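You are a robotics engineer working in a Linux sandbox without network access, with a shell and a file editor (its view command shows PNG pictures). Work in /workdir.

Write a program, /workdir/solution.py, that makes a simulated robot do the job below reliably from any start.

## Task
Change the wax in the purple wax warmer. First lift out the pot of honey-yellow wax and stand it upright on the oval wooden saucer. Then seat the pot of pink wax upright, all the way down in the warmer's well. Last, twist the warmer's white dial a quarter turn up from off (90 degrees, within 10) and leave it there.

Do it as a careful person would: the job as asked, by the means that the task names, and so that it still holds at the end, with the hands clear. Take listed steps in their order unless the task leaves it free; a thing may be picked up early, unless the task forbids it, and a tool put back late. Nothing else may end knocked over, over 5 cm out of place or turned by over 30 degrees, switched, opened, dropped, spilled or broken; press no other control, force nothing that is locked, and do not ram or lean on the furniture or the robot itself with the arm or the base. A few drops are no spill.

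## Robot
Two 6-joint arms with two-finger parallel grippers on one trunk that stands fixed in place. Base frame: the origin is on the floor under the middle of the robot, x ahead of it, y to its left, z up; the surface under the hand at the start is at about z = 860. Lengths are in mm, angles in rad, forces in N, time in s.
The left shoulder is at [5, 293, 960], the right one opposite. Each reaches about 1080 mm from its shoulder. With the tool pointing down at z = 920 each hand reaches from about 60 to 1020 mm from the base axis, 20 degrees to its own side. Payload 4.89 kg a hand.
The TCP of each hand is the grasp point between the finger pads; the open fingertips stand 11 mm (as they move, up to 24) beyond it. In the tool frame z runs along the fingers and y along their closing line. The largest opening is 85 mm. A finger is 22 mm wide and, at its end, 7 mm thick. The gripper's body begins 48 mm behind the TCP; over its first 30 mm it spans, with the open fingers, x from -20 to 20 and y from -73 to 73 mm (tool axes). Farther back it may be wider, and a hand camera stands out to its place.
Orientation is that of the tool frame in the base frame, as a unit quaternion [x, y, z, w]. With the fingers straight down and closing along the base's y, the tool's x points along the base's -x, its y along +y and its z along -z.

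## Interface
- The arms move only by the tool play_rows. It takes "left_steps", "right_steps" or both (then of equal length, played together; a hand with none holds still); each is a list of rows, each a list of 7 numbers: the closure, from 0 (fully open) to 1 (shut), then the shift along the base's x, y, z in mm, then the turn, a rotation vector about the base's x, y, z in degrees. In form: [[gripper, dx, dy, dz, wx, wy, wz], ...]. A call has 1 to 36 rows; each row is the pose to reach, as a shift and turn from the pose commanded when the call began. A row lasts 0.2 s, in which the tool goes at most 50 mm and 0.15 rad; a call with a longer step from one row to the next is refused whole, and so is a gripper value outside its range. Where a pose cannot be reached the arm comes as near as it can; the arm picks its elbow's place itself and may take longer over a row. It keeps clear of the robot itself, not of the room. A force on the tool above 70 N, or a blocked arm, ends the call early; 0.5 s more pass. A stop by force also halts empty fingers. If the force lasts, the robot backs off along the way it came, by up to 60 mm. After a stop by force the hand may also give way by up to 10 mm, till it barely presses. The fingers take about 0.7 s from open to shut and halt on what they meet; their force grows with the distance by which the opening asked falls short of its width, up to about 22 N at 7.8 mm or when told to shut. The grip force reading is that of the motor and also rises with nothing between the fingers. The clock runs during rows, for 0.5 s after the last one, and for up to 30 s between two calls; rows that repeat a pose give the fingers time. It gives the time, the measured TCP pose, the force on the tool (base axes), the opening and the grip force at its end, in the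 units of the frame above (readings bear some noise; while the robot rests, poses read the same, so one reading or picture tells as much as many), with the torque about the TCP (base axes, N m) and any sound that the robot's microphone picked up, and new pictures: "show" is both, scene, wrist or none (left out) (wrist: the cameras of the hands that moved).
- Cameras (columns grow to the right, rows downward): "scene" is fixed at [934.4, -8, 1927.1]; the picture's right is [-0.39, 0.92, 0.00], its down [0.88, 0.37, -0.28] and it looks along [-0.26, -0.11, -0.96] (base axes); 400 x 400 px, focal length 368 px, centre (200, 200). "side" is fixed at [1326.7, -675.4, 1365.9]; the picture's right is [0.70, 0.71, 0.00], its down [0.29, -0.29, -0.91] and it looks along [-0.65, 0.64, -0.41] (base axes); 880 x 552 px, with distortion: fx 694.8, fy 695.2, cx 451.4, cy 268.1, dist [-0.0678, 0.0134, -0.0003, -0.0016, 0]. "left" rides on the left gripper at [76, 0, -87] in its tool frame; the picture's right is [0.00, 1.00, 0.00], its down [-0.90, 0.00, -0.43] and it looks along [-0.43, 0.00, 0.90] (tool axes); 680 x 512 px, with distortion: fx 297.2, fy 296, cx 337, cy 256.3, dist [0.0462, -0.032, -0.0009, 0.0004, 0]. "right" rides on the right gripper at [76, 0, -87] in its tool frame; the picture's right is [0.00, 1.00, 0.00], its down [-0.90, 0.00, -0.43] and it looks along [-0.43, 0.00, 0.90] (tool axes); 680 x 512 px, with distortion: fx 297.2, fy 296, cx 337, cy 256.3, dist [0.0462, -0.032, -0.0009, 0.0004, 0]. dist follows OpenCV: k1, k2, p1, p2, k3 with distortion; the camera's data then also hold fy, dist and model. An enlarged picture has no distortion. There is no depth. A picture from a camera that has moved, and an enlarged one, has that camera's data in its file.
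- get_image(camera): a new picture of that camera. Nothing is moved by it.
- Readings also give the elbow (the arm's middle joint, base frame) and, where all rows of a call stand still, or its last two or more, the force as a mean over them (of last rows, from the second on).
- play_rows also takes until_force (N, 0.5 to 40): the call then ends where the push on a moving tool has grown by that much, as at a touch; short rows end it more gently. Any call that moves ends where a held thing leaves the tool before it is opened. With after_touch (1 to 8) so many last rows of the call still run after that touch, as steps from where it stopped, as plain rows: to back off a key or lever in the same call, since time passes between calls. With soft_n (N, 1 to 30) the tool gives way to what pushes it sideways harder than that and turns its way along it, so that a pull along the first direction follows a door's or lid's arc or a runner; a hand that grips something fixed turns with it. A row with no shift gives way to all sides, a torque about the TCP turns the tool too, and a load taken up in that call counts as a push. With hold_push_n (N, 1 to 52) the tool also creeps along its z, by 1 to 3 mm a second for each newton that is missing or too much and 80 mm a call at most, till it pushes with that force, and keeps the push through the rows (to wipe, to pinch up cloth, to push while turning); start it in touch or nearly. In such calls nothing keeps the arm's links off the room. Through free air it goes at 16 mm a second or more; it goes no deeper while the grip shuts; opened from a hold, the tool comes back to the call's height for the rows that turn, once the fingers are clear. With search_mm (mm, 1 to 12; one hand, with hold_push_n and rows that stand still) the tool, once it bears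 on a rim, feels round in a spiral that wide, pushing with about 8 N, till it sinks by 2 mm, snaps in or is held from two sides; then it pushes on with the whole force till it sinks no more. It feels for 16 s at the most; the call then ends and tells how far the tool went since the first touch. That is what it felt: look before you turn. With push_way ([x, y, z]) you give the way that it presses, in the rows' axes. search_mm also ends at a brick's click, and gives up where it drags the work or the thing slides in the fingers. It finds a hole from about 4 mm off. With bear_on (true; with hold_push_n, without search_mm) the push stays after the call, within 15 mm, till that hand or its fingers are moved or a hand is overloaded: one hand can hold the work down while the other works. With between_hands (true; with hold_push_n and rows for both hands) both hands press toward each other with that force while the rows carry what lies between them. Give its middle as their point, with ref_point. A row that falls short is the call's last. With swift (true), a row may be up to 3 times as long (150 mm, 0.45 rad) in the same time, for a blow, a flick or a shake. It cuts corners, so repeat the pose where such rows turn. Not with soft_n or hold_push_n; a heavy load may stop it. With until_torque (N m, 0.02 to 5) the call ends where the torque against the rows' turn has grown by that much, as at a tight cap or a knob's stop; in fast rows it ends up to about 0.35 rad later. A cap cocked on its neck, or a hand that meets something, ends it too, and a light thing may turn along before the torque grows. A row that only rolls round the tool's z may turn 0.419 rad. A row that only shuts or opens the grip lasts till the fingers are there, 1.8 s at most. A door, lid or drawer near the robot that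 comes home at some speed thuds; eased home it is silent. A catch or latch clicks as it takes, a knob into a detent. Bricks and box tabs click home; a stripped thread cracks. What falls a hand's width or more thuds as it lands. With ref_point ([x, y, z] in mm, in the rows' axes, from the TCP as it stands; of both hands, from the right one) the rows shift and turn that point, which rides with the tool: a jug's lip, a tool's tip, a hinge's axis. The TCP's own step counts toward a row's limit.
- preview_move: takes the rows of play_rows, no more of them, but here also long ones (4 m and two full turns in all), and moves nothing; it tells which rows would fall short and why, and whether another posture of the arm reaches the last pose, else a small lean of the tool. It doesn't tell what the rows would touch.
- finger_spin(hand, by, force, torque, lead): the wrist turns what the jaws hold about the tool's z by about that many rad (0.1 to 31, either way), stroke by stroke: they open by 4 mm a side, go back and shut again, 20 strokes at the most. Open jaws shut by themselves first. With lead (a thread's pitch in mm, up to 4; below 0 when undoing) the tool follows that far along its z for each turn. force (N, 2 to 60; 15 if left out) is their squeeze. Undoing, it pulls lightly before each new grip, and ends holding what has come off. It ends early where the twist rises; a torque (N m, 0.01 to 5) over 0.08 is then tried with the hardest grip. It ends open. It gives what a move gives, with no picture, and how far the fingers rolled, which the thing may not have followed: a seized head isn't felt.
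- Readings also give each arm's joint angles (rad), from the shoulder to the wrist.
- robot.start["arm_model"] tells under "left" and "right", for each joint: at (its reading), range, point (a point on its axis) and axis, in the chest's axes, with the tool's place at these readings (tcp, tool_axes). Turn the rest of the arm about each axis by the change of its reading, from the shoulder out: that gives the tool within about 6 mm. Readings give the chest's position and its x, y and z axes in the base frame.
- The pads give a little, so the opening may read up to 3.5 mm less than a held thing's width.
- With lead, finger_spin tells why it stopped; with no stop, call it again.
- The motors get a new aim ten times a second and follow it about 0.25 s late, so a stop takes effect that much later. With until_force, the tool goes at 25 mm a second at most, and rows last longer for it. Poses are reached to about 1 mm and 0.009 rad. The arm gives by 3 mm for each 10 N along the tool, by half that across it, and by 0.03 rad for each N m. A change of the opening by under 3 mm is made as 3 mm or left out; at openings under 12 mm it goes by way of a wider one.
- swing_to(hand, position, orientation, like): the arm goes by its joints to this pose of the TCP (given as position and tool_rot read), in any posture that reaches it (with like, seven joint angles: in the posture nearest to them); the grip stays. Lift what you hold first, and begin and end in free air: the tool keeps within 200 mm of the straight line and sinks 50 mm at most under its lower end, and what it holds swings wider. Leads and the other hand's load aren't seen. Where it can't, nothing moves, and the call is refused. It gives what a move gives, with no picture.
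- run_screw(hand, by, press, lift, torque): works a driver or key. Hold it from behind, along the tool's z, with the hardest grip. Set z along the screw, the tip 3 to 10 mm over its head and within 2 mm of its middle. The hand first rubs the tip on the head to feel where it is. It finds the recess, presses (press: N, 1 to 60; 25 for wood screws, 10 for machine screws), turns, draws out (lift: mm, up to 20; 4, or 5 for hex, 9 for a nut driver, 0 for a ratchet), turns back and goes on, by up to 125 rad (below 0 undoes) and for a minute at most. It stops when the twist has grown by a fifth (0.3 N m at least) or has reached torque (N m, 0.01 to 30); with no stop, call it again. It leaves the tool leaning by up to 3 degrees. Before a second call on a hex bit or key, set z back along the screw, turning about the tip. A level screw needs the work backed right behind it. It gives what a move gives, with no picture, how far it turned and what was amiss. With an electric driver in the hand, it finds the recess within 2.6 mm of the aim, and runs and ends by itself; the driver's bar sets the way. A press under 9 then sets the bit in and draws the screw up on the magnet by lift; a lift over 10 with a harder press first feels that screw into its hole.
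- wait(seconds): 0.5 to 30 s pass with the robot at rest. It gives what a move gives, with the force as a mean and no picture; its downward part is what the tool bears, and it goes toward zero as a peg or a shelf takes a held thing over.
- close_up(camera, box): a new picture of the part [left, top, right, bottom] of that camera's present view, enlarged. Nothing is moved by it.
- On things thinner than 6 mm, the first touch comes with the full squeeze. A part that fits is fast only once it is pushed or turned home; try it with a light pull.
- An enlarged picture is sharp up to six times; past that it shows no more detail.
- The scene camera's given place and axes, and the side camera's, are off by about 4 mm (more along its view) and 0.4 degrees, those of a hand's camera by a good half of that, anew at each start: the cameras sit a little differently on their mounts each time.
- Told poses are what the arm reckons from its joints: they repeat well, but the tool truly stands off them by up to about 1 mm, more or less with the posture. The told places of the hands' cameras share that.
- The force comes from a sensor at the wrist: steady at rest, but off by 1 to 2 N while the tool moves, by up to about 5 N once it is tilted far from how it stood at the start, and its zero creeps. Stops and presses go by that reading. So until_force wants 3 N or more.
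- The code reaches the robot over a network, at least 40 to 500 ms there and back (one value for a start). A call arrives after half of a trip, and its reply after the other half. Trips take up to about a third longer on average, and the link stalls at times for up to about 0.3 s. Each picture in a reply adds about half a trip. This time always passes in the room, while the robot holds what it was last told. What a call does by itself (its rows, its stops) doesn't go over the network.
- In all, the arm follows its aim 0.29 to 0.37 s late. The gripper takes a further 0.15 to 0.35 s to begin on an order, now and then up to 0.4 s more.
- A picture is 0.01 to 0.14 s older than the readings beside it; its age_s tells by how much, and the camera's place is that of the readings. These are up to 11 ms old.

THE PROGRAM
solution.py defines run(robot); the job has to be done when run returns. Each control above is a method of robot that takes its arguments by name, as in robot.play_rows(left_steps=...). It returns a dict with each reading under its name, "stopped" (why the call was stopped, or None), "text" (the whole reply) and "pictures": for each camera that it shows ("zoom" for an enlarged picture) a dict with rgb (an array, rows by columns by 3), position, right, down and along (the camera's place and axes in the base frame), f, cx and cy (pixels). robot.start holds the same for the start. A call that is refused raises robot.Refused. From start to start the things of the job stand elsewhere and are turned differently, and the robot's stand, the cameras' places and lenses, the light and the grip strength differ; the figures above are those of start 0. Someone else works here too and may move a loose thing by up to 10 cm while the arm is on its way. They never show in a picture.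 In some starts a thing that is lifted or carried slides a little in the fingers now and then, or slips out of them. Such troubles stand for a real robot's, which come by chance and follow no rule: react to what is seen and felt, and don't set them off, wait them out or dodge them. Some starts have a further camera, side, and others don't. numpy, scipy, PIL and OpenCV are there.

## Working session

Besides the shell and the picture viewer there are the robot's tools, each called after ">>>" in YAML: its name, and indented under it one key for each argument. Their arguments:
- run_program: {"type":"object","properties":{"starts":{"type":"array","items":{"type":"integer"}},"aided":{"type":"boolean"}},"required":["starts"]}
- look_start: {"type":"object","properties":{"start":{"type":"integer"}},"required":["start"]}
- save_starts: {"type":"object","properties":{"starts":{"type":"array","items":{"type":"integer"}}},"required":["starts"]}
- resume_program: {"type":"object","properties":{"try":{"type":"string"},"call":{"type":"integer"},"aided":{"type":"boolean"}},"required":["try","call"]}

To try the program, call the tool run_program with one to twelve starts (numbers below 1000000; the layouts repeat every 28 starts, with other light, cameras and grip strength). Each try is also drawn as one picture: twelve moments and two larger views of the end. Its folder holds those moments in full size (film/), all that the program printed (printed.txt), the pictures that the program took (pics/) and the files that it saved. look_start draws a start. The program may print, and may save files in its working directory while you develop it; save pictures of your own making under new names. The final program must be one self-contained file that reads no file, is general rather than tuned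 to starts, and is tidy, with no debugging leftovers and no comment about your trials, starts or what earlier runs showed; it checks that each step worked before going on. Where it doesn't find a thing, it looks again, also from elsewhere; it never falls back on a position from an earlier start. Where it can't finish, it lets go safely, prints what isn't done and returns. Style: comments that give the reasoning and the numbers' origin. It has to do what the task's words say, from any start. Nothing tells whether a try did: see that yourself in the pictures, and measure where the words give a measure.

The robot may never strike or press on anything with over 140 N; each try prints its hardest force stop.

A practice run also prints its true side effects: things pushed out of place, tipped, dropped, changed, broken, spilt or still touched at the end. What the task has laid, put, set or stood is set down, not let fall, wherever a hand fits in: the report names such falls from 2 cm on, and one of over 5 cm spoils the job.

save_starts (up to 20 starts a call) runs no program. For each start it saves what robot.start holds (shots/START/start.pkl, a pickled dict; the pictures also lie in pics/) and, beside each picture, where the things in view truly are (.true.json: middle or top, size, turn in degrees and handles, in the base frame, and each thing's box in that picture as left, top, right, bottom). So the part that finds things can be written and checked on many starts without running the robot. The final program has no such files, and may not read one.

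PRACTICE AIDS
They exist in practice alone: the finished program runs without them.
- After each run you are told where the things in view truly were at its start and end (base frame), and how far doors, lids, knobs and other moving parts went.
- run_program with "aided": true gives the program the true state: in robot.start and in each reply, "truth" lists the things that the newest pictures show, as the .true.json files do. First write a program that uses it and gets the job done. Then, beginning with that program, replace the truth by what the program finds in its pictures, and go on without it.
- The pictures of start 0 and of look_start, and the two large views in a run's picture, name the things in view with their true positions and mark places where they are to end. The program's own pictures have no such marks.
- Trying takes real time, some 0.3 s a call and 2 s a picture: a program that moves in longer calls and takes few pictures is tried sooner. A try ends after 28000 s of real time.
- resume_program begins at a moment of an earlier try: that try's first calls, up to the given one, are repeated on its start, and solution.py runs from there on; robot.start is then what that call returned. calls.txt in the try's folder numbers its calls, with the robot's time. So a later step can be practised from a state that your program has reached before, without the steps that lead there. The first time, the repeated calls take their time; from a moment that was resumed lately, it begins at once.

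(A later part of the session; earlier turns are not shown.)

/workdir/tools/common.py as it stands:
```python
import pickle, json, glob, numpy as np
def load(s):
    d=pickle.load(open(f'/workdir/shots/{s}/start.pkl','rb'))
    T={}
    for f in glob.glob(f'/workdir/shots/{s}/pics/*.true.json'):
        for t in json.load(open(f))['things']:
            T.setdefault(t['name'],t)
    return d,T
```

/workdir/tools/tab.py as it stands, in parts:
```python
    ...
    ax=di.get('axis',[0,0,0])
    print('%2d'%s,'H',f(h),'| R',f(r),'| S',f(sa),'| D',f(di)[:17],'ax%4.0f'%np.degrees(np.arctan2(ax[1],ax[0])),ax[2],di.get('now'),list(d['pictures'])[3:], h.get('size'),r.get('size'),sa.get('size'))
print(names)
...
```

```bash
cd /workdir/tools; cat > mont.py <<'E'
from common import *
import cv2,sys
def mont(cam,starts,cols,scale,out):
    ims=[]
    for s in starts:
        d,T=load(s)
        im=cv2.resize(d['pictures'][cam]['rgb'][:,:,::-1],None,fx=scale,fy=scale,interpolation=cv2.INTER_AREA)
        cv2.putText(im,str(s),(5,20),0,0.7,(0,0,255),2)
        ims.append(im)
    while len(ims)%cols: ims.append(ims[0]*0)
    cv2.imwrite(out,np.vstack([np.hstack(ims[i:i+cols]) for i in range(0,len(ims),cols)]))
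mont('scene',range(20),5,1,'/tmp/m1.png')
mont('scene',range(20,40),5,1,'/tmp/m2.png')
mont('side',range(12),3,0.75,'/tmp/m3.png')
E
python3 mont.py; python3 -c "
from common import *
for s in (1,10):
    d,T=load(s)
    for k in T: print(T[k])
    print()
"
```

```text
{'name': 'honey wax pot', 'centre': [997.0, -148.0, 948.0], 'size': [103.0, 98.0, 109.0], 'yaw': -45.0, 'tilt': 0, 'foot_top_z': [894.0, 1003.0], 'box': [676, 235, 745, 281]}
{'name': 'soap saucer', 'centre': [478.0, -296.0, 864.0], 'size': [134.0, 94.0, 9.0], 'yaw': -123.0, 'tilt': 0, 'foot_top_z': [860.0, 869.0], 'box': [349, 400, 432, 472]}
{'name': 'rose wax pot', 'centre': [742.0, -406.0, 915.0], 'size': [103.0, 98.0, 109.0], 'yaw': 57.0, 'tilt': 0, 'foot_top_z': [860.0, 969.0], 'box': [590, 367, 683, 489]}
{'name': 'wax warmer well', 'top': [997.0, -148.0, 894.0], 'size': [104.0, 104.0], 'yaw': -45.0}
{'name': 'wax warmer dial', 'centre': [931.0, -215.0, 898.0], 'handles': [[929.0, -216.0, 898.0]], 'moves': 'turns', 'axis': [0.71, 0.71, 0.0], 'pivot': [938.0, -208.0, 898.0], 'now': 0.0, 'shut_open': [0.0, 180.0], 'box': [679, 318, 699, 338]}
{'name': 'skin care fridge door', 'centre': [584.0, 103.0, 991.0], 'handles': [[609.0, 22.0, 990.0]], 'moves': 'turns', 'axis': [0.0, 0.0, -1.0], 'pivot': [508.0, 165.0, 860.0], 'now': 0.0, 'shut_open': [0.0, 110.0], 'box': [351, 138, 463, 293]}
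{'name': 'clay mask jar cap', 'centre': [566.0, -42.0, 902.0], 'size': [57.0, 56.0, 13.0], 'yaw': -45.0, 'tilt': 0, 'foot_top_z': [895.0, 908.0], 'box': [398, 290, 435, 315]}
{'name': 'jade face stone', 'centre': [500.0, 26.0, 864.0], 'size': [81.0, 56.0, 8.0], 'yaw': -30.0, 'tilt': 0, 'foot_top_z': [860.0, 868.0], 'box': [341, 297, 391, 318]}
{'name': 'eye gel jar', 'centre': [636.0, 212.0, 1010.0], 'size': [48.0, 48.0, 37.0], 'yaw': -45.0, 'tilt': 0, 'foot_top_z': [992.0, 1029.0], 'box': [410, 184, 432, 191]}
{'name': 'clay mask jar', 'centre': [566.0, -42.0, 882.0], 'size': [56.0, 56.0, 45.0], 'yaw': -45.0, 'tilt': 0, 'foot_top_z': [860.0, 905.0], 'box': [398, 306, 435, 335]}
{'name': 'skin care fridge', 'centre': [668.0, 187.0, 995.0], 'size': [200.0, 210.0, 270.0], 'yaw': -45.0, 'tilt': 0, 'foot_top_z': [860.0, 1130.0], 'box': [360, 96, 522, 289]}
{'name': 'jewellery chest bottom drawer', 'centre': [743.0, 263.0, 1285.0], 'handles': [[692.0, 211.0, 1293.0]], 'moves': 'slides', 'axis': [-0.71, -0.71, 0.0], 'now': 0.0, 'shut_open': [0.0, 90.0]}
{'name': 'facial steamer nozzle', 'centre': [786.0, -49.0, 1044.0], 'handles': [[785.0, -50.0, 1046.0]], 'moves': 'turns', 'axis': [0.71, -0.71, 0.0], 'pivot': [813.0, -21.0, 1012.0], 'now': 0.2, 'shut_open': [-25.0, 20.0], 'box': [537, 180, 574, 219]}
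{'name': 'jewellery chest middle drawer', 'centre': [743.0, 263.0, 1327.0], 'handles': [[692.0, 211.0, 1335.0]], 'moves': 'slides', 'axis': [-0.71, -0.71, 0.0], 'now': 0.0, 'shut_open': [0.0, 90.0]}

{'name': 'honey wax pot', 'centre': [810.0, 700.0, 948.0], 'size': [103.0, 98.0, 109.0], 'yaw': 0.0, 'tilt': 0, 'foot_top_z': [894.0, 1003.0], 'box': [672, 291, 754, 349]}
{'name': 'soap saucer', 'centre': [469.0, 323.0, 864.0], 'size': [134.0, 94.0, 9.0], 'yaw': 99.0, 'tilt': 0, 'foot_top_z': [860.0, 869.0], 'box': [300, 336, 386, 373]}
{'name': 'rose wax pot', 'centre': [811.0, 274.0, 915.0], 'size': [103.0, 98.0, 109.0], 'yaw': 114.0, 'tilt': 0, 'foot_top_z': [860.0, 969.0], 'box': [366, 400, 463, 533]}
{'name': 'wax warmer well', 'top': [810.0, 700.0, 894.0], 'size': [104.0, 104.0], 'yaw': 0.0}
{'name': 'wax warmer dial', 'centre': [810.0, 606.0, 898.0], 'handles': [[810.0, 604.0, 898.0]], 'moves': 'turns', 'axis': [0.0, 1.0, 0.0], 'pivot': [810.0, 616.0, 898.0], 'now': 0.0, 'shut_open': [0.0, 180.0], 'box': [641, 379, 666, 402]}
{'name': 'facial steamer nozzle', 'centre': [590.0, 621.0, 1044.0], 'handles': [[590.0, 620.0, 1046.0]], 'moves': 'turns', 'axis': [1.0, 0.0, 0.0], 'pivot': [590.0, 660.0, 1012.0], 'now': 0.2, 'shut_open': [-25.0, 20.0], 'box': [539, 208, 584, 251]}
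{'name': 'skin care fridge door', 'centre': [341.0, 586.0, 991.0], 'handles': [[415.0, 546.0, 990.0]], 'moves': 'turns', 'axis': [0.0, 0.0, -1.0], 'pivot': [242.0, 576.0, 860.0], 'now': 0.0, 'shut_open': [0.0, 110.0], 'box': [424, 152, 494, 304]}
{'name': 'clay mask jar cap', 'centre': [430.0, 470.0, 902.0], 'size': [57.0, 56.0, 13.0], 'yaw': 0.0, 'tilt': 0, 'foot_top_z': [895.0, 908.0], 'box': [403, 294, 438, 315]}
{'name': 'filling cup', 'centre': [590.0, 490.0, 903.0], 'size': [68.0, 66.0, 85.0], 'yaw': 0.0, 'tilt': 0, 'foot_top_z': [860.0, 945.0], 'box': [460, 303, 508, 377]}
{'name': 'clay mask jar', 'centre': [430.0, 470.0, 882.0], 'size': [56.0, 56.0, 45.0], 'yaw': 0.0, 'tilt': 0, 'foot_top_z': [860.0, 905.0], 'box': [403, 309, 438, 335]}
{'name': 'eye cream jar', 'centre': [575.0, 785.0, 1293.0], 'size': [60.0, 60.0, 47.0], 'yaw': 28.0, 'tilt': 0, 'foot_top_z': [1270.0, 1317.0], 'box': [633, 38, 677, 67]}
{'name': 'facial steamer switch', 'centre': [558.0, 620.0, 902.0], 'handles': [[558.0, 618.0, 901.0]], 'moves': 'turns', 'axis': [-1.0, 0.0, 0.0], 'pivot': [558.0, 622.0, 902.0], 'now': -11.0, 'shut_open': [-11.0, 11.0], 'box': [540, 307, 549, 322]}
{'name': 'eye cream jar cap', 'centre': [575.0, 785.0, 1314.0], 'size': [61.0, 60.0, 13.0], 'yaw': 28.0, 'tilt': 0, 'foot_top_z': [1307.0, 1320.0], 'box': [635, 28, 679, 40]}
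{'name': 'skin care fridge', 'centre': [340.0, 705.0, 995.0], 'size': [200.0, 210.0, 270.0], 'yaw': 0.0, 'tilt': 0, 'foot_top_z': [860.0, 1130.0], 'box': [438, 127, 599, 308]}
{'name': 'face wash bottle', 'centre': [495.0, 794.0, 1342.0], 'size': [60.0, 60.0, 144.0], 'yaw': -1.0, 'tilt': 0, 'foot_top_z': [1270.0, 1414.0], 'box': [601, -25, 647, 62]}
{'name': 'jewellery chest bottom drawer', 'centre': [340.0, 811.0, 1285.0], 'handles': [[340.0, 738.0, 1293.0]], 'moves': 'slides', 'axis': [0.0, -1.0, 0.0], 'now': 0.0, 'shut_open': [0.0, 90.0], 'box': [517, 30, 570, 55]}
```

View /tmp/m1.png

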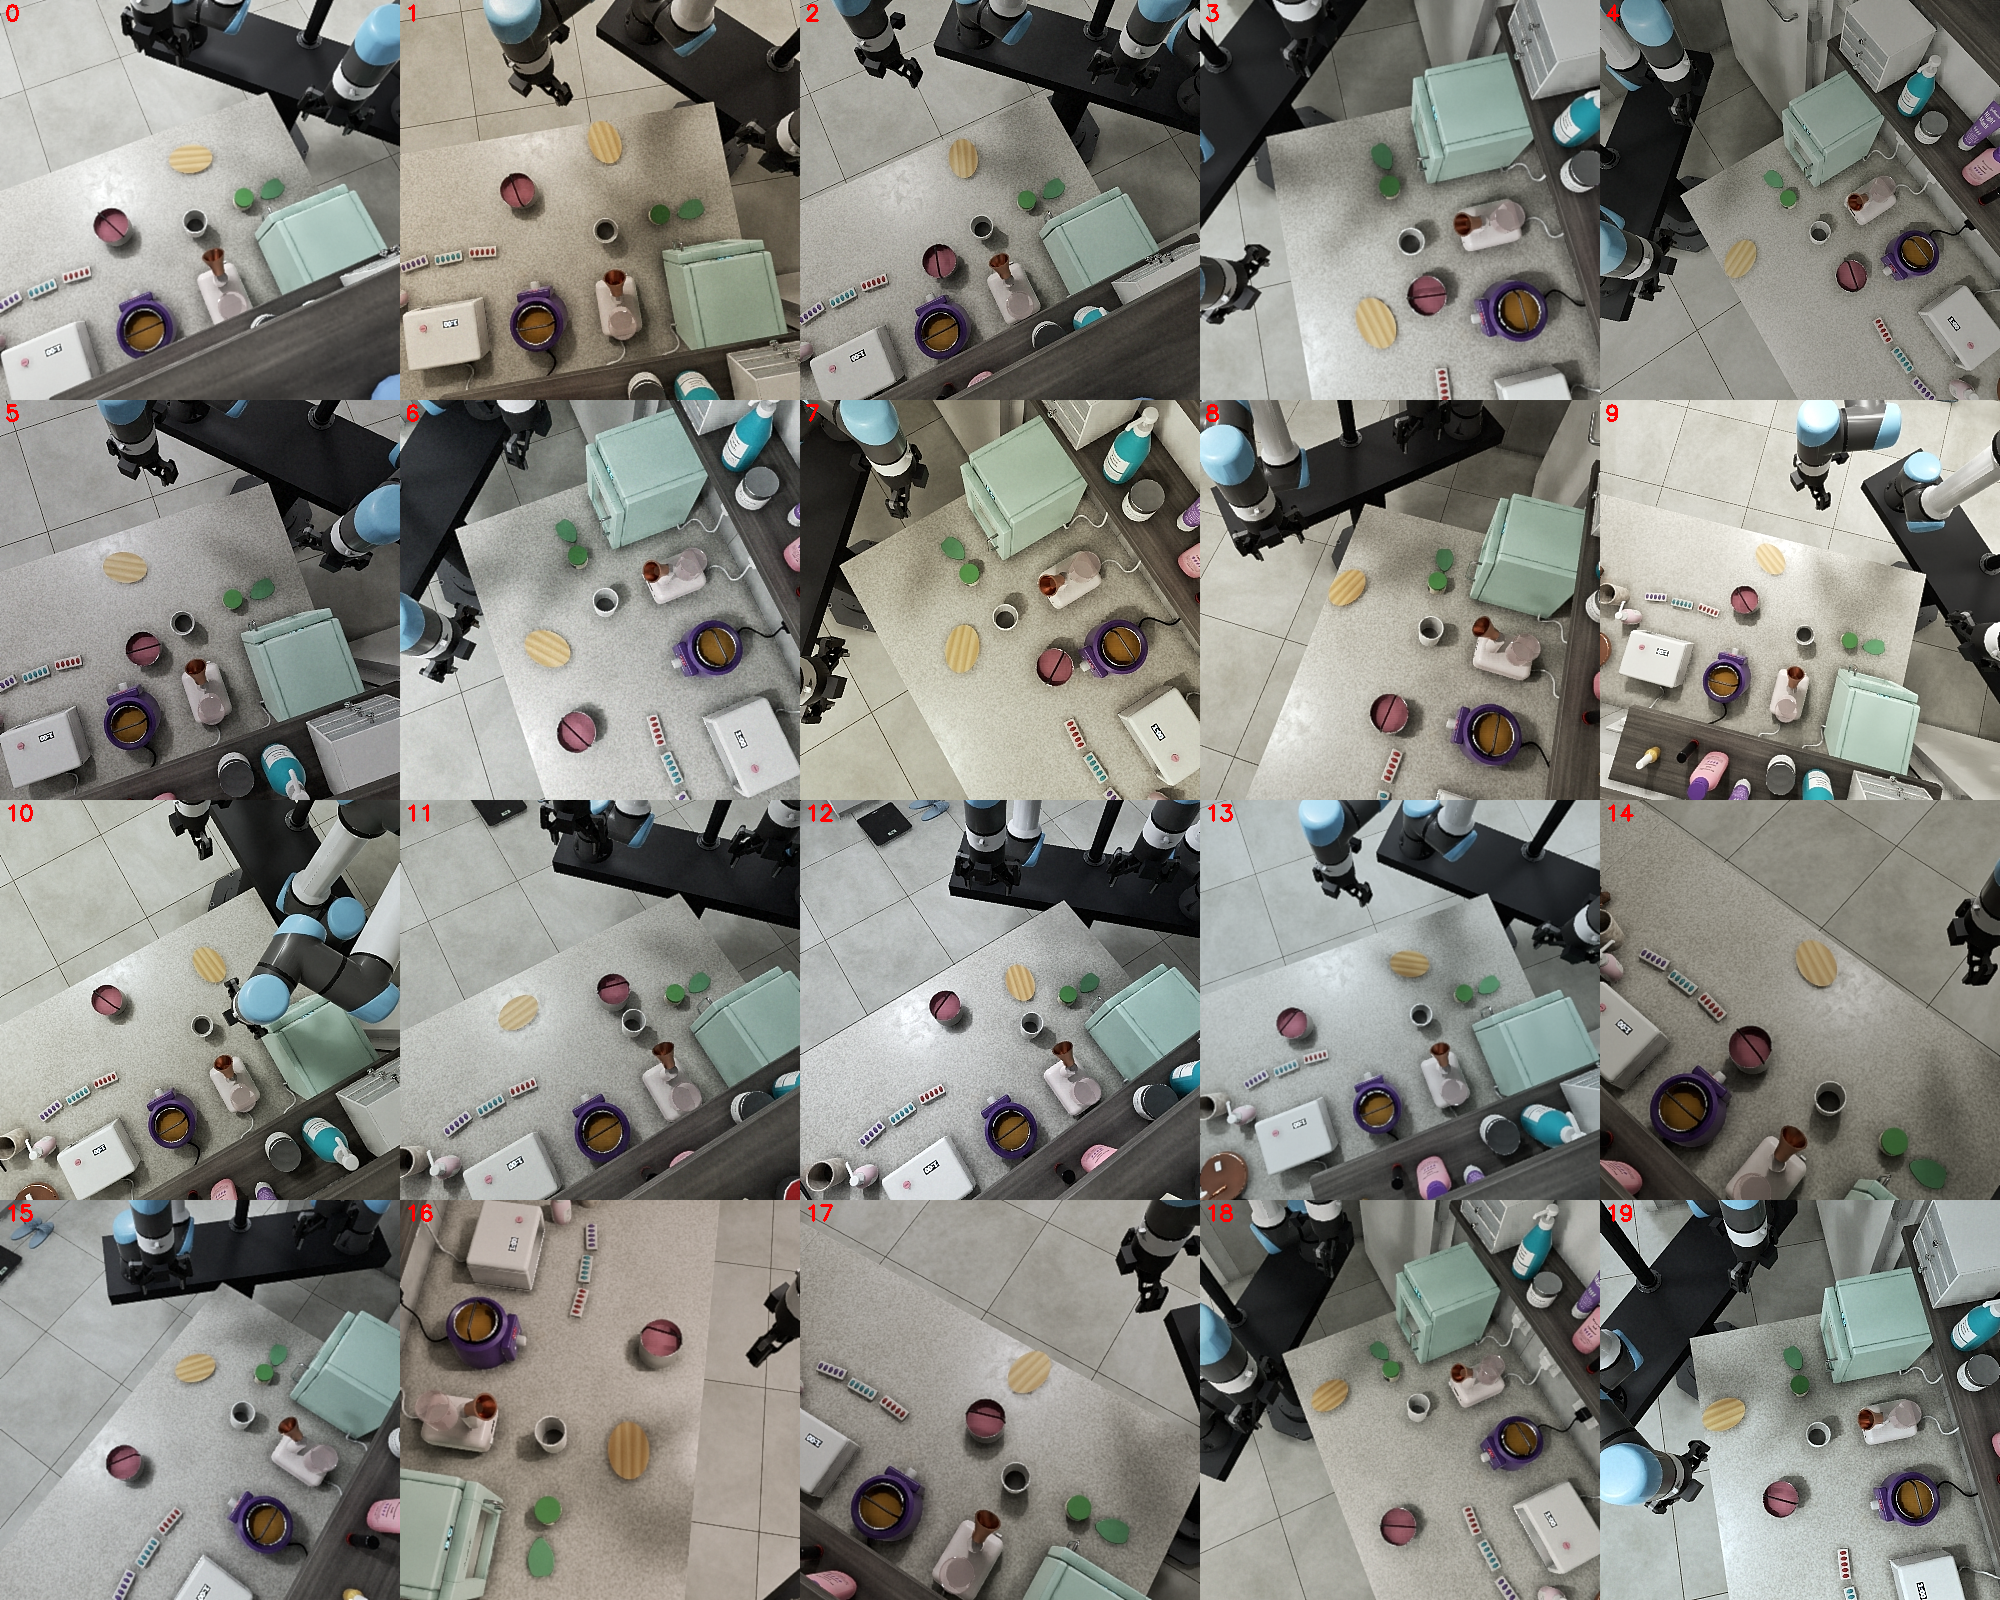

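View /tmp/m3.png

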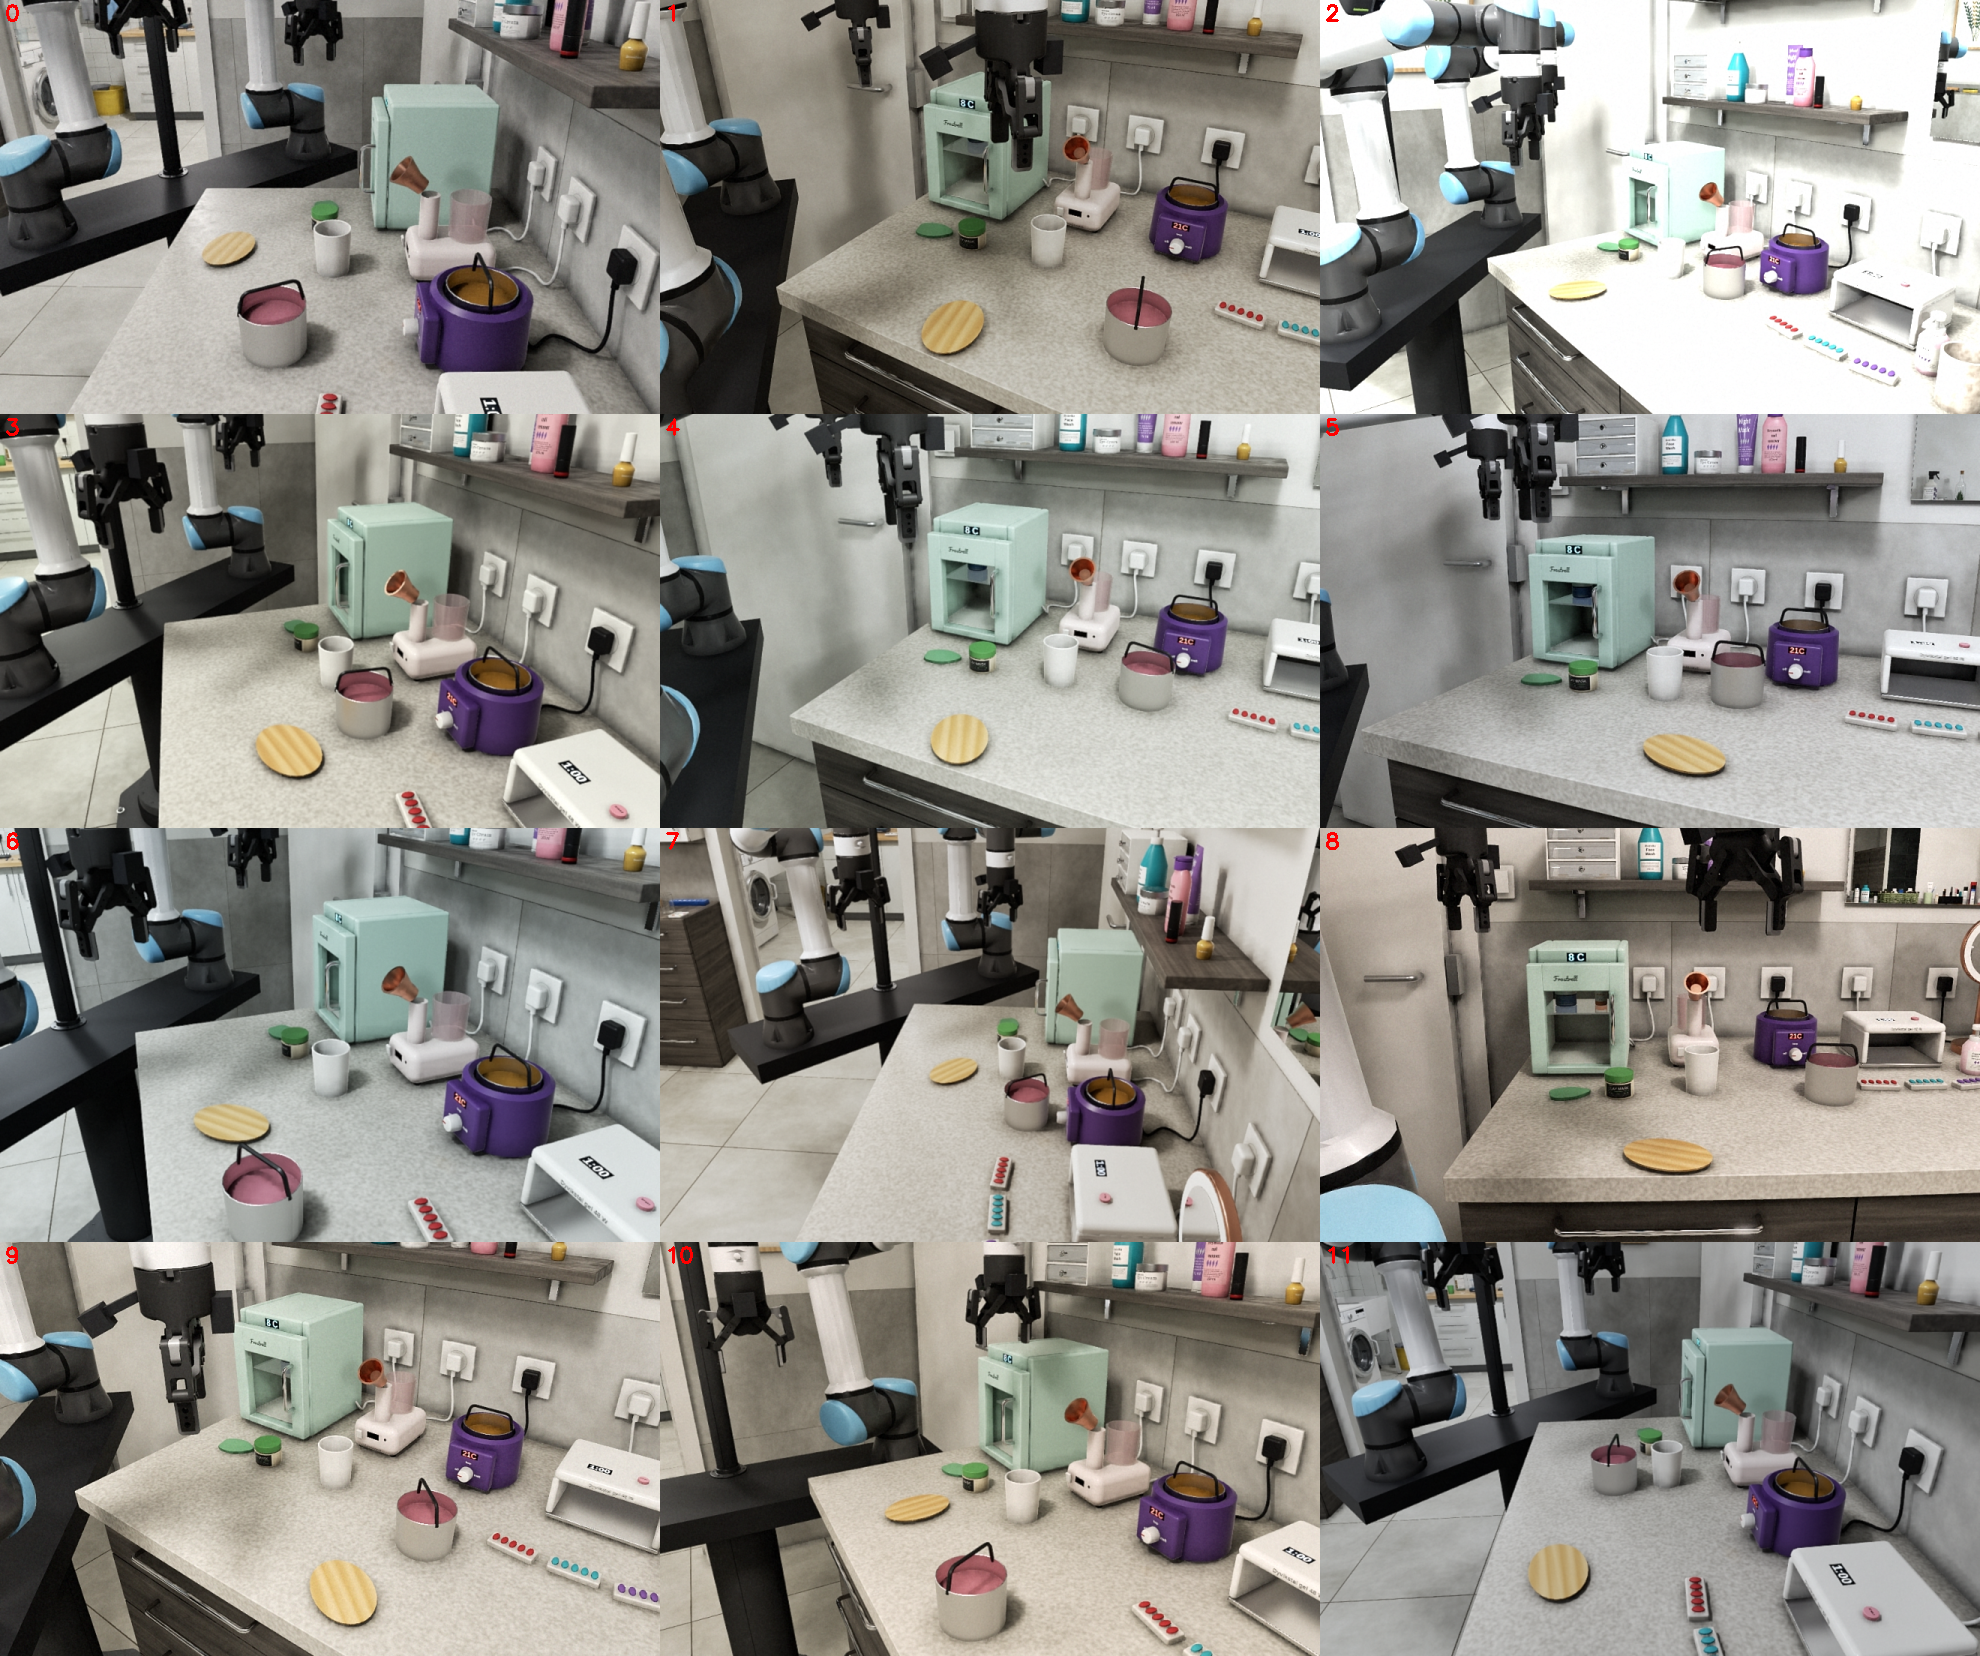

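```bash
cd /workdir; cat > solution.py <<'E'
import numpy as np, os, pickle
def run(robot):
    print(os.getcwd(), os.listdir('.'))
    T={t['name']:t for t in robot.start['truth']} if isinstance(robot.start['truth'],list) else robot.start['truth']
    print(type(robot.start['truth']), str(robot.start['truth'])[:600])
    out=[]
    def zoom(cam,P,half):
        c=robot.start['pictures'][cam]
        d=np.array(P)-c['position']
        z=d@c['along']; u=c['cx']+c['f']*(d@c['right'])/z; v=c['cy']+c['f']*(d@c['down'])/z
        h=half*c['f']/z
        r=robot.close_up(camera=cam,box=[int(u-h),int(v-h),int(u+h),int(v+h)])
        print(r['text'], {k:(v if k!='rgb' else v.shape) for k,v in r['pictures']['zoom'].items()})
        out.append(r['pictures']['zoom'])
    for cam in ('side','scene'):
        zoom(cam,np.array(T['honey wax pot']['centre'])-[15,15,20],125)
        zoom(cam,T['rose wax pot']['centre'],80)
        zoom(cam,T['soap saucer']['centre'],85)
    zoom('side',T['wax warmer dial']['centre'],50)
    pickle.dump(out,open('zooms.pkl','wb'))
E
```

```text
(no output)
```

>>> run_program:
  starts: [8]
  aided: true

```text
start 8: the program ran to its end; ended at 1 s after 7 calls; force stops 0; side effects: none; picture: runs/003_start8/film.png
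truly, at the start (base frame, mm): honey wax pot middle [1068.0, -148.0, 948.0], turned -45.0 degrees; soap saucer middle [511.0, -285.0, 864.0], turned -66.0 degrees; rose wax pot middle [906.0, -344.0, 915.0], turned -52.0 degrees; wax warmer well top [1068.0, -148.0, 894.0], turned -45.0 degrees; wax warmer dial middle [1001.0, -215.0, 898.0], turned to 0.0 degrees (shut 0.0, open 180.0); skin care fridge door middle [655.0, 103.0, 991.0], turned to 0.0 degrees (shut 0.0, open 110.0); jade face stone middle [570.0, 26.0, 864.0], turned -30.0 degrees; clay mask jar cap middle [636.0, -42.0, 902.0], turned -45.0 degrees; clay mask jar middle [636.0, -42.0, 882.0], turned -45.0 degrees; eye gel jar cap middle [707.0, 212.0, 1026.0], turned -45.0 degrees; eye gel jar middle [707.0, 212.0, 1010.0], turned -45.0 degrees; serum bottle middle [764.0, 156.0, 1030.0], turned -45.0 degrees; skin care fridge middle [739.0, 187.0, 995.0], turned -45.0 degrees
truly, at the end (base frame, mm): honey wax pot middle [1068.0, -148.0, 948.0], turned -45.0 degrees; soap saucer middle [511.0, -285.0, 864.0], turned -66.0 degrees; rose wax pot middle [906.0, -344.0, 915.0], turned -52.0 degrees; wax warmer well top [1068.0, -148.0, 894.0], turned -45.0 degrees; wax warmer dial middle [1001.0, -215.0, 898.0], turned to 0.0 degrees (shut 0.0, open 180.0); skin care fridge door middle [655.0, 103.0, 991.0], turned to 0.0 degrees (shut 0.0, open 110.0); jade face stone middle [570.0, 26.0, 864.0], turned -30.0 degrees; clay mask jar cap middle [636.0, -42.0, 902.0], turned -45.0 degrees; clay mask jar middle [636.0, -42.0, 882.0], turned -45.0 degrees; eye gel jar cap middle [707.0, 212.0, 1026.0], turned -45.0 degrees; eye gel jar middle [707.0, 212.0, 1010.0], turned -45.0 degrees; serum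 bottle middle [764.0, 156.0, 1030.0], turned -45.0 degrees; skin care fridge middle [739.0, 187.0, 995.0], turned -45.0 degrees
truly, parts that move: wax warmer dial turns from 0 (shut) to 180 (open) degrees: 0 at the start, 0 to 0 on the way, 0 at the end; skin care fridge door turns from 0 (shut) to 110 (open) degrees: 0 at the start, 0 to 0 on the way, 0 at the end
[134.0, 94.0, 9.0], 'yaw': -66.0, 'tilt': 0, 'foot_top_z': [860.0, 869.0]}, {'name': 'rose wax pot', 'centre': [906.0, -344.0, 915.0], 'size': [103.0, 98.0, 109.0], 'yaw': -52.0, 'tilt': 0, 'foot_top_z': [860.0, 969.0]}, {'name': 'wax warmer well', 'top': [1068.0, -148.0, 894.0], 'size': [104.0, 104.0], 'yaw': -45.0}, {'name': 'wax warmer dial', 'centre': [1001.0, -215.0, 898.0], 'h
3.75 times; it has an f, cx and cy of its own {'position': array([ -12.1, -768.1, 1234.2]), 'right': array([ 0.6892, -0.7246,  0.    ]), 'down': array([-0.1738, -0.1653, -0.9708]), 'along': array([ 0.7035,  0.669 , -0.2398]), 'f': 2662.2, 'cx': -204.6, 'cy': 249.6, 'age_s': 0.061, 'rgb': (548, 880, 3)}
4.79 times; it has an f, cx and cy of its own {'position': array([ -12.1, -768.1, 1234.2]), 'right': array([ 0.6892, -0.7246,  0.    ]), 'down': array([-0.1738, -0.1653, -0.9708]), 'along': array([ 0.7035,  0.669 , -0.2398]), 'f': 3401.6, 'cx': -669.3, 'cy': 0.3, 'age_s': 0.071, 'rgb': (548, 880, 3)}
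3.49 times; it has an f, cx and cy of its own {'position': array([ -12.1, -768.1, 1234.2]), 'right': array([ 0.6892, -0.7246,  0.    ]), 'down': array([-0.1738, -0.1653, -0.9708]), 'along': array([ 0.7035,  0.669 , -0.2398]), 'f': 2476.4, 'cx': 407.1, 'cy': -327.6, 'age_s': 0.082, 'rgb': (548, 880, 3)}
4.00 times; it has an f, cx and cy of its own {'position': array([1008.6, -361.8, 1921.4]), 'right': array([0.4772, 0.8788, 0.    ]), 'down': array([ 0.8141, -0.442 , -0.3765]), 'along': array([-0.3309,  0.1797, -0.9264]), 'f': 1512.3, 'cx': -112.0, 'cy': -316.0, 'age_s': 0.1, 'rgb': (400, 400, 3)}
6.35 times; it has an f, cx and cy of its own {'position': array([1008.6, -361.8, 1921.4]), 'right': array([0.4772, 0.8788, 0.    ]), 'down': array([ 0.8141, -0.442 , -0.3765]), 'along': array([-0.3309,  0.1797, -0.9264]), 'f': 2400.5, 'cx': 285.7, 'cy': -507.9, 'age_s': 0.1, 'rgb': (400, 400, 3)}
7.14 times; it has an f, cx and cy of its own {'position': array([1008.6, -361.8, 1921.4]), 'right': array([0.4772, 0.8788, 0.    ]), 'down': array([ 0.8141, -0.442 , -0.3765]), 'along': array([-0.3309,  0.1797, -0.9264]), 'f': 2700.5, 'cx': 600.0, 'cy': 300.0, 'age_s': 0.091, 'rgb': (400, 400, 3)}
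8.92 times; it has an f, cx and cy of its own {'position': array([ -12.1, -768.1, 1234.2]), 'right': array([ 0.6892, -0.7246,  0.    ]), 'down': array([-0.1738, -0.1653, -0.9708]), 'along': array([ 0.7035,  0.669 , -0.2398]), 'f': 6339.1, 'cx': -1186.4, 'cy': -44.1, 'age_s': 0.073, 'rgb': (548, 880, 3)}
```

```bash
cd /workdir; ls -R runs/003_start8 | head -50; head -c 600 runs/003_start8/printed.txt; cat runs/003_start8/calls.txt; python3 -c "
import pickle,cv2,numpy as np,glob
z=pickle.load(open(glob.glob('runs/003_start8/**/zooms.pkl',recursive=True)[0],'rb'))
a=np.hstack([z[0]['rgb'][:,120:760],z[1]['rgb'][:,120:760],z[6]['rgb'][:,120:760]])
b=np.hstack([cv2.resize(z[i]['rgb'],(640,640)) for i in (3,4,5)])
cv2.imwrite('/tmp/a.png',np.vstack([a,b])[:,:,::-1])
"
```

```text
runs/003_start8:
calls.txt
film
film.png
pics
printed.txt
solution.py
zooms.pkl

runs/003_start8/film:
00_0s.png
01_0s.png
02_0s.png
03_0s.png
04_0s.png
05_0s.png
06_1s.png
07_1s.png
08_1s.png
09_1s.png
10_1s.png
11_1s.png

runs/003_start8/pics:
000_left.json
000_left.png
000_right.json
000_right.png
000_scene.json
000_scene.png
000_side.json
000_side.png
001_zoom.json
001_zoom.png
002_zoom.json
002_zoom.png
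003_zoom.json
003_zoom.png
004_zoom.json
004_zoom.png
005_zoom.json
005_zoom.png
006_zoom.json
006_zoom.png
007_zoom.json
007_zoom.png
/workdir/runs/003_start8 ['.link', 'solution.py', 'printed.txt', 'pics']
<class 'list'> [{'name': 'honey wax pot', 'centre': [1068.0, -148.0, 948.0], 'size': [103.0, 98.0, 109.0], 'yaw': -45.0, 'tilt': 0, 'foot_top_z': [894.0, 1003.0]}, {'name': 'soap saucer', 'centre': [511.0, -285.0, 864.0], 'size': [134.0, 94.0, 9.0], 'yaw': -66.0, 'tilt': 0, 'foot_top_z': [860.0, 869.0]}, {'name': 'rose wax pot', 'centre': [906.0, -344.0, 915.0], 'size': [103.0, 98.0, 109.0], 'yaw': -52.0, 'tilt': 0, 'foot_top_z': [860.0, 969.0]}, {'name': 'wax warmer well', 'top': [1068.0, -148.0, 894.0], 'size': [104.0, 1 0.1 s close_up
2 0.3 s close_up
3 0.5 s close_up
4 0.7 s close_up
5 0.9 s close_up
6 1.1 s close_up
7 1.3 s close_up
```

View /tmp/a.png

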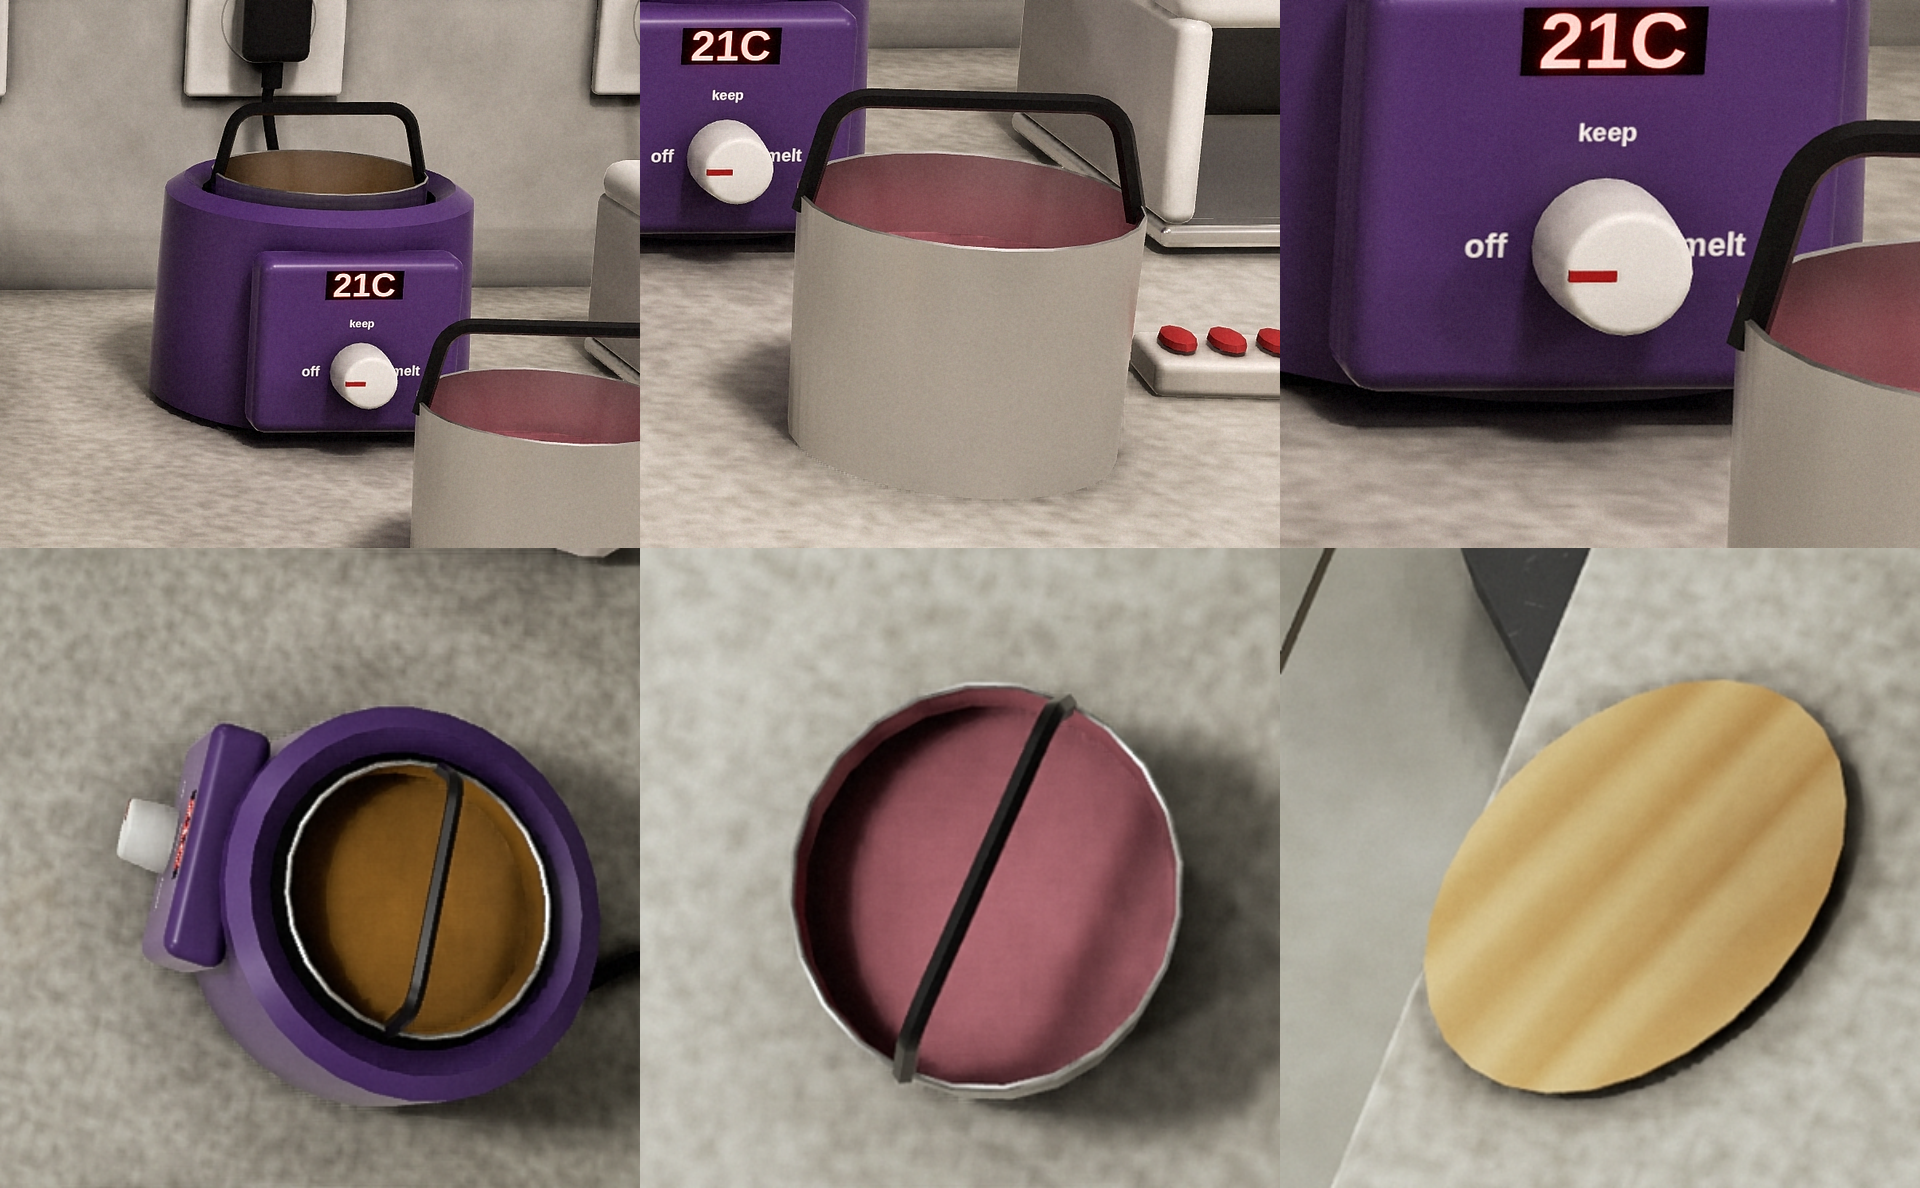

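```bash
cd /workdir/tools; cat >> common.py <<'E'
import cv2
def proj(c,P):
    P=np.asarray(P,float); d=P-np.asarray(c['position'])
    z=d@np.asarray(c['along']); x=d@np.asarray(c['right'])/z; y=d@np.asarray(c['down'])/z
    if 'dist' in c:
        k1,k2,p1,p2,k3=c['dist']; r=x*x+y*y; g=1+k1*r+k2*r*r+k3*r**3
        x,y=x*g+2*p1*x*y+p2*(r+2*x*x), y*g+p1*(r+2*y*y)+2*p2*x*y
    return np.stack([c['cx']+c['f']*x,c['cy']+c.get('fy',c['f'])*y],-1)
def room(T):
    o=np.array(T['honey wax pot']['centre']); o[2]=0
    a=np.radians(T['honey wax pot']['yaw'])
    R=np.array([[np.cos(a),-np.sin(a),0],[np.sin(a),np.cos(a),0],[0,0,1]])
    return o,R
def loadpic(path):
    c=json.load(open(path[:-4]+'.json'))
    for k in ('position','right','down','along','dist'):
        if k in c: c[k]=np.array(c[k],float)
    c['rgb']=cv2.imread(path)[:,:,::-1].copy()
    return c
E
cat > ov.py <<'E'
from common import *
boxes={'fridge':(-570,-370,-130,110,860,1130),'steamer':(-275,-165,-80,85,860,1010),'nozzle':(-250,-190,-115,-20,1010,1080),
'lamp':(130,330,-80,80,860,960),'shelf':(-580,200,35,180,1250,1270),'counter':(-600,600,-470,180,860,860),'strips':(80,400,-260,-200,860,875)}
ims=[]
for s,cam in ((0,'side'),(7,'side'),(8,'side'),(2,'side')):
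    d,T=load(s); c=d['pictures'][cam]; o,R=room(T)
    im=c['rgb'][:,:,::-1].copy()
    for n,b in boxes.items():
        C=np.array([[b[i],b[2+j],b[4+k]] for i in (0,1) for j in (0,1) for k in (0,1)],float)
        for i in range(8):
            for m in (1,2,4):
                if not i&m:
                    P=np.linspace(C[i],C[i|m],20)@R.T+o
                    if ((P-c['position'])@c['along']).min()<100: continue
                    cv2.polylines(im,[np.int32(proj(c,P)*8)],False,(0,0,255),1,cv2.LINE_AA,3)
    ims.append(im)
cv2.imwrite('/tmp/a.png',np.vstack([np.hstack(ims[:2]),np.hstack(ims[2:])]))
for s in range(28):
    d,T=load(s); o,R=room(T)
    f=lambda p:np.round((np.array(p)-o)@R)[:2]
    print(s,'rose',f(T['rose wax pot']['centre']),'saucer',f(T['soap saucer']['centre']),'Rbase',f([60,-420,0]),'Lbase',f([60,420,0]), 'cup', f(T['filling cup']['centre']) if 'filling cup' in T else '')
E
python3 ov.py
```

```text
0 rose [  -4. -291.] saucer [-288. -415.] Rbase [-470. -904.] Lbase [-1064.  -310.] cup [-220. -210.]
1 rose [   2. -363.] saucer [-262. -472.] Rbase [-470. -855.] Lbase [-1064.  -261.] cup 
2 rose [ -69. -175.] saucer [-264. -449.] Rbase [-520. -905.] Lbase [-1114.  -311.] cup 
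3 rose [ -82. -202.] saucer [ -43. -343.] Rbase [-520. -854.] Lbase [-1114.  -260.] cup [-220. -210.]
4 rose [ -52. -206.] saucer [-298. -472.] Rbase [-520. -905.] Lbase [-1114.  -311.] cup 
5 rose [ -92. -178.] saucer [-107. -428.] Rbase [-470. -904.] Lbase [-1064.  -310.] cup 
6 rose [  62. -402.] saucer [-168. -403.] Rbase [-470. -904.] Lbase [-1064.  -310.] cup [-220. -210.]
7 rose [ -42. -169.] saucer [-214. -354.] Rbase [-470. -904.] Lbase [-1064.  -310.] cup [-220. -210.]
8 rose [  24. -253.] saucer [-297. -491.] Rbase [-520. -905.] Lbase [-1114.  -311.] cup 
9 rose [  11. -277.] saucer [ -30. -453.] Rbase [-470. -855.] Lbase [-1064.  -261.] cup 
10 rose [   1. -426.] saucer [-341. -377.] Rbase [ -750. -1120.] Lbase [-750. -280.] cup [-220. -210.]
11 rose [-218. -323.] saucer [  57. -419.] Rbase [-470. -904.] Lbase [-1064.  -310.] cup 
12 rose [ -33. -406.] saucer [-286. -359.] Rbase [-470. -855.] Lbase [-1064.  -261.] cup 
13 rose [ 161. -330.] saucer [-255. -395.] Rbase [-470. -855.] Lbase [-1064.  -261.] cup 
14 rose [ -13. -186.] saucer [  18. -462.] Rbase [-470. -904.] Lbase [-1064.  -310.] cup [-220. -210.]
15 rose [  88. -402.] saucer [-281. -422.] Rbase [-520. -854.] Lbase [-1114.  -260.] cup [-220. -210.]
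16 rose [  40. -422.] saucer [-218. -383.] Rbase [-470. -904.] Lbase [-1064.  -310.] cup 
17 rose [ -86. -295.] saucer [-107. -474.] Rbase [-520. -854.] Lbase [-1114.  -260.] cup 
18 rose [  69. -410.] saucer [-392. -445.] Rbase [-470. -855.] Lbase [-1064.  -261.] cup 
19 rose [ -69. -347.] saucer [-344. -471.] Rbase [-470. -855.] Lbase [-1064.  -261.] cup [-220. -210.]
20 rose [ -81. -167.] saucer [  16. -362.] Rbase [-470. -855.] Lbase [-1064.  -261.] cup [-220. -210.]
21 rose [ -55. -216.] saucer [  61. -421.] Rbase [-470. -855.] Lbase [-1064.  -261.] cup 
22 rose [-155. -353.] saucer [-310. -489.] Rbase [-520. -905.] Lbase [-1114.  -311.] cup 
23 rose [  28. -412.] saucer [-321. -351.] Rbase [-470. -904.] Lbase [-1064.  -310.] cup 
24 rose [ 123. -344.] saucer [-107. -468.] Rbase [-470. -904.] Lbase [-1064.  -310.] cup 
25 rose [ 132. -385.] saucer [-279. -424.] Rbase [-470. -904.] Lbase [-1064.  -310.] cup [-220. -210.]
26 rose [ 146. -380.] saucer [-209. -472.] Rbase [-520. -905.] Lbase [-1114.  -311.] cup 
27 rose [ -11. -344.] saucer [-363. -391.] Rbase [-470. -855.] Lbase [-1064.  -261.] cup 
```

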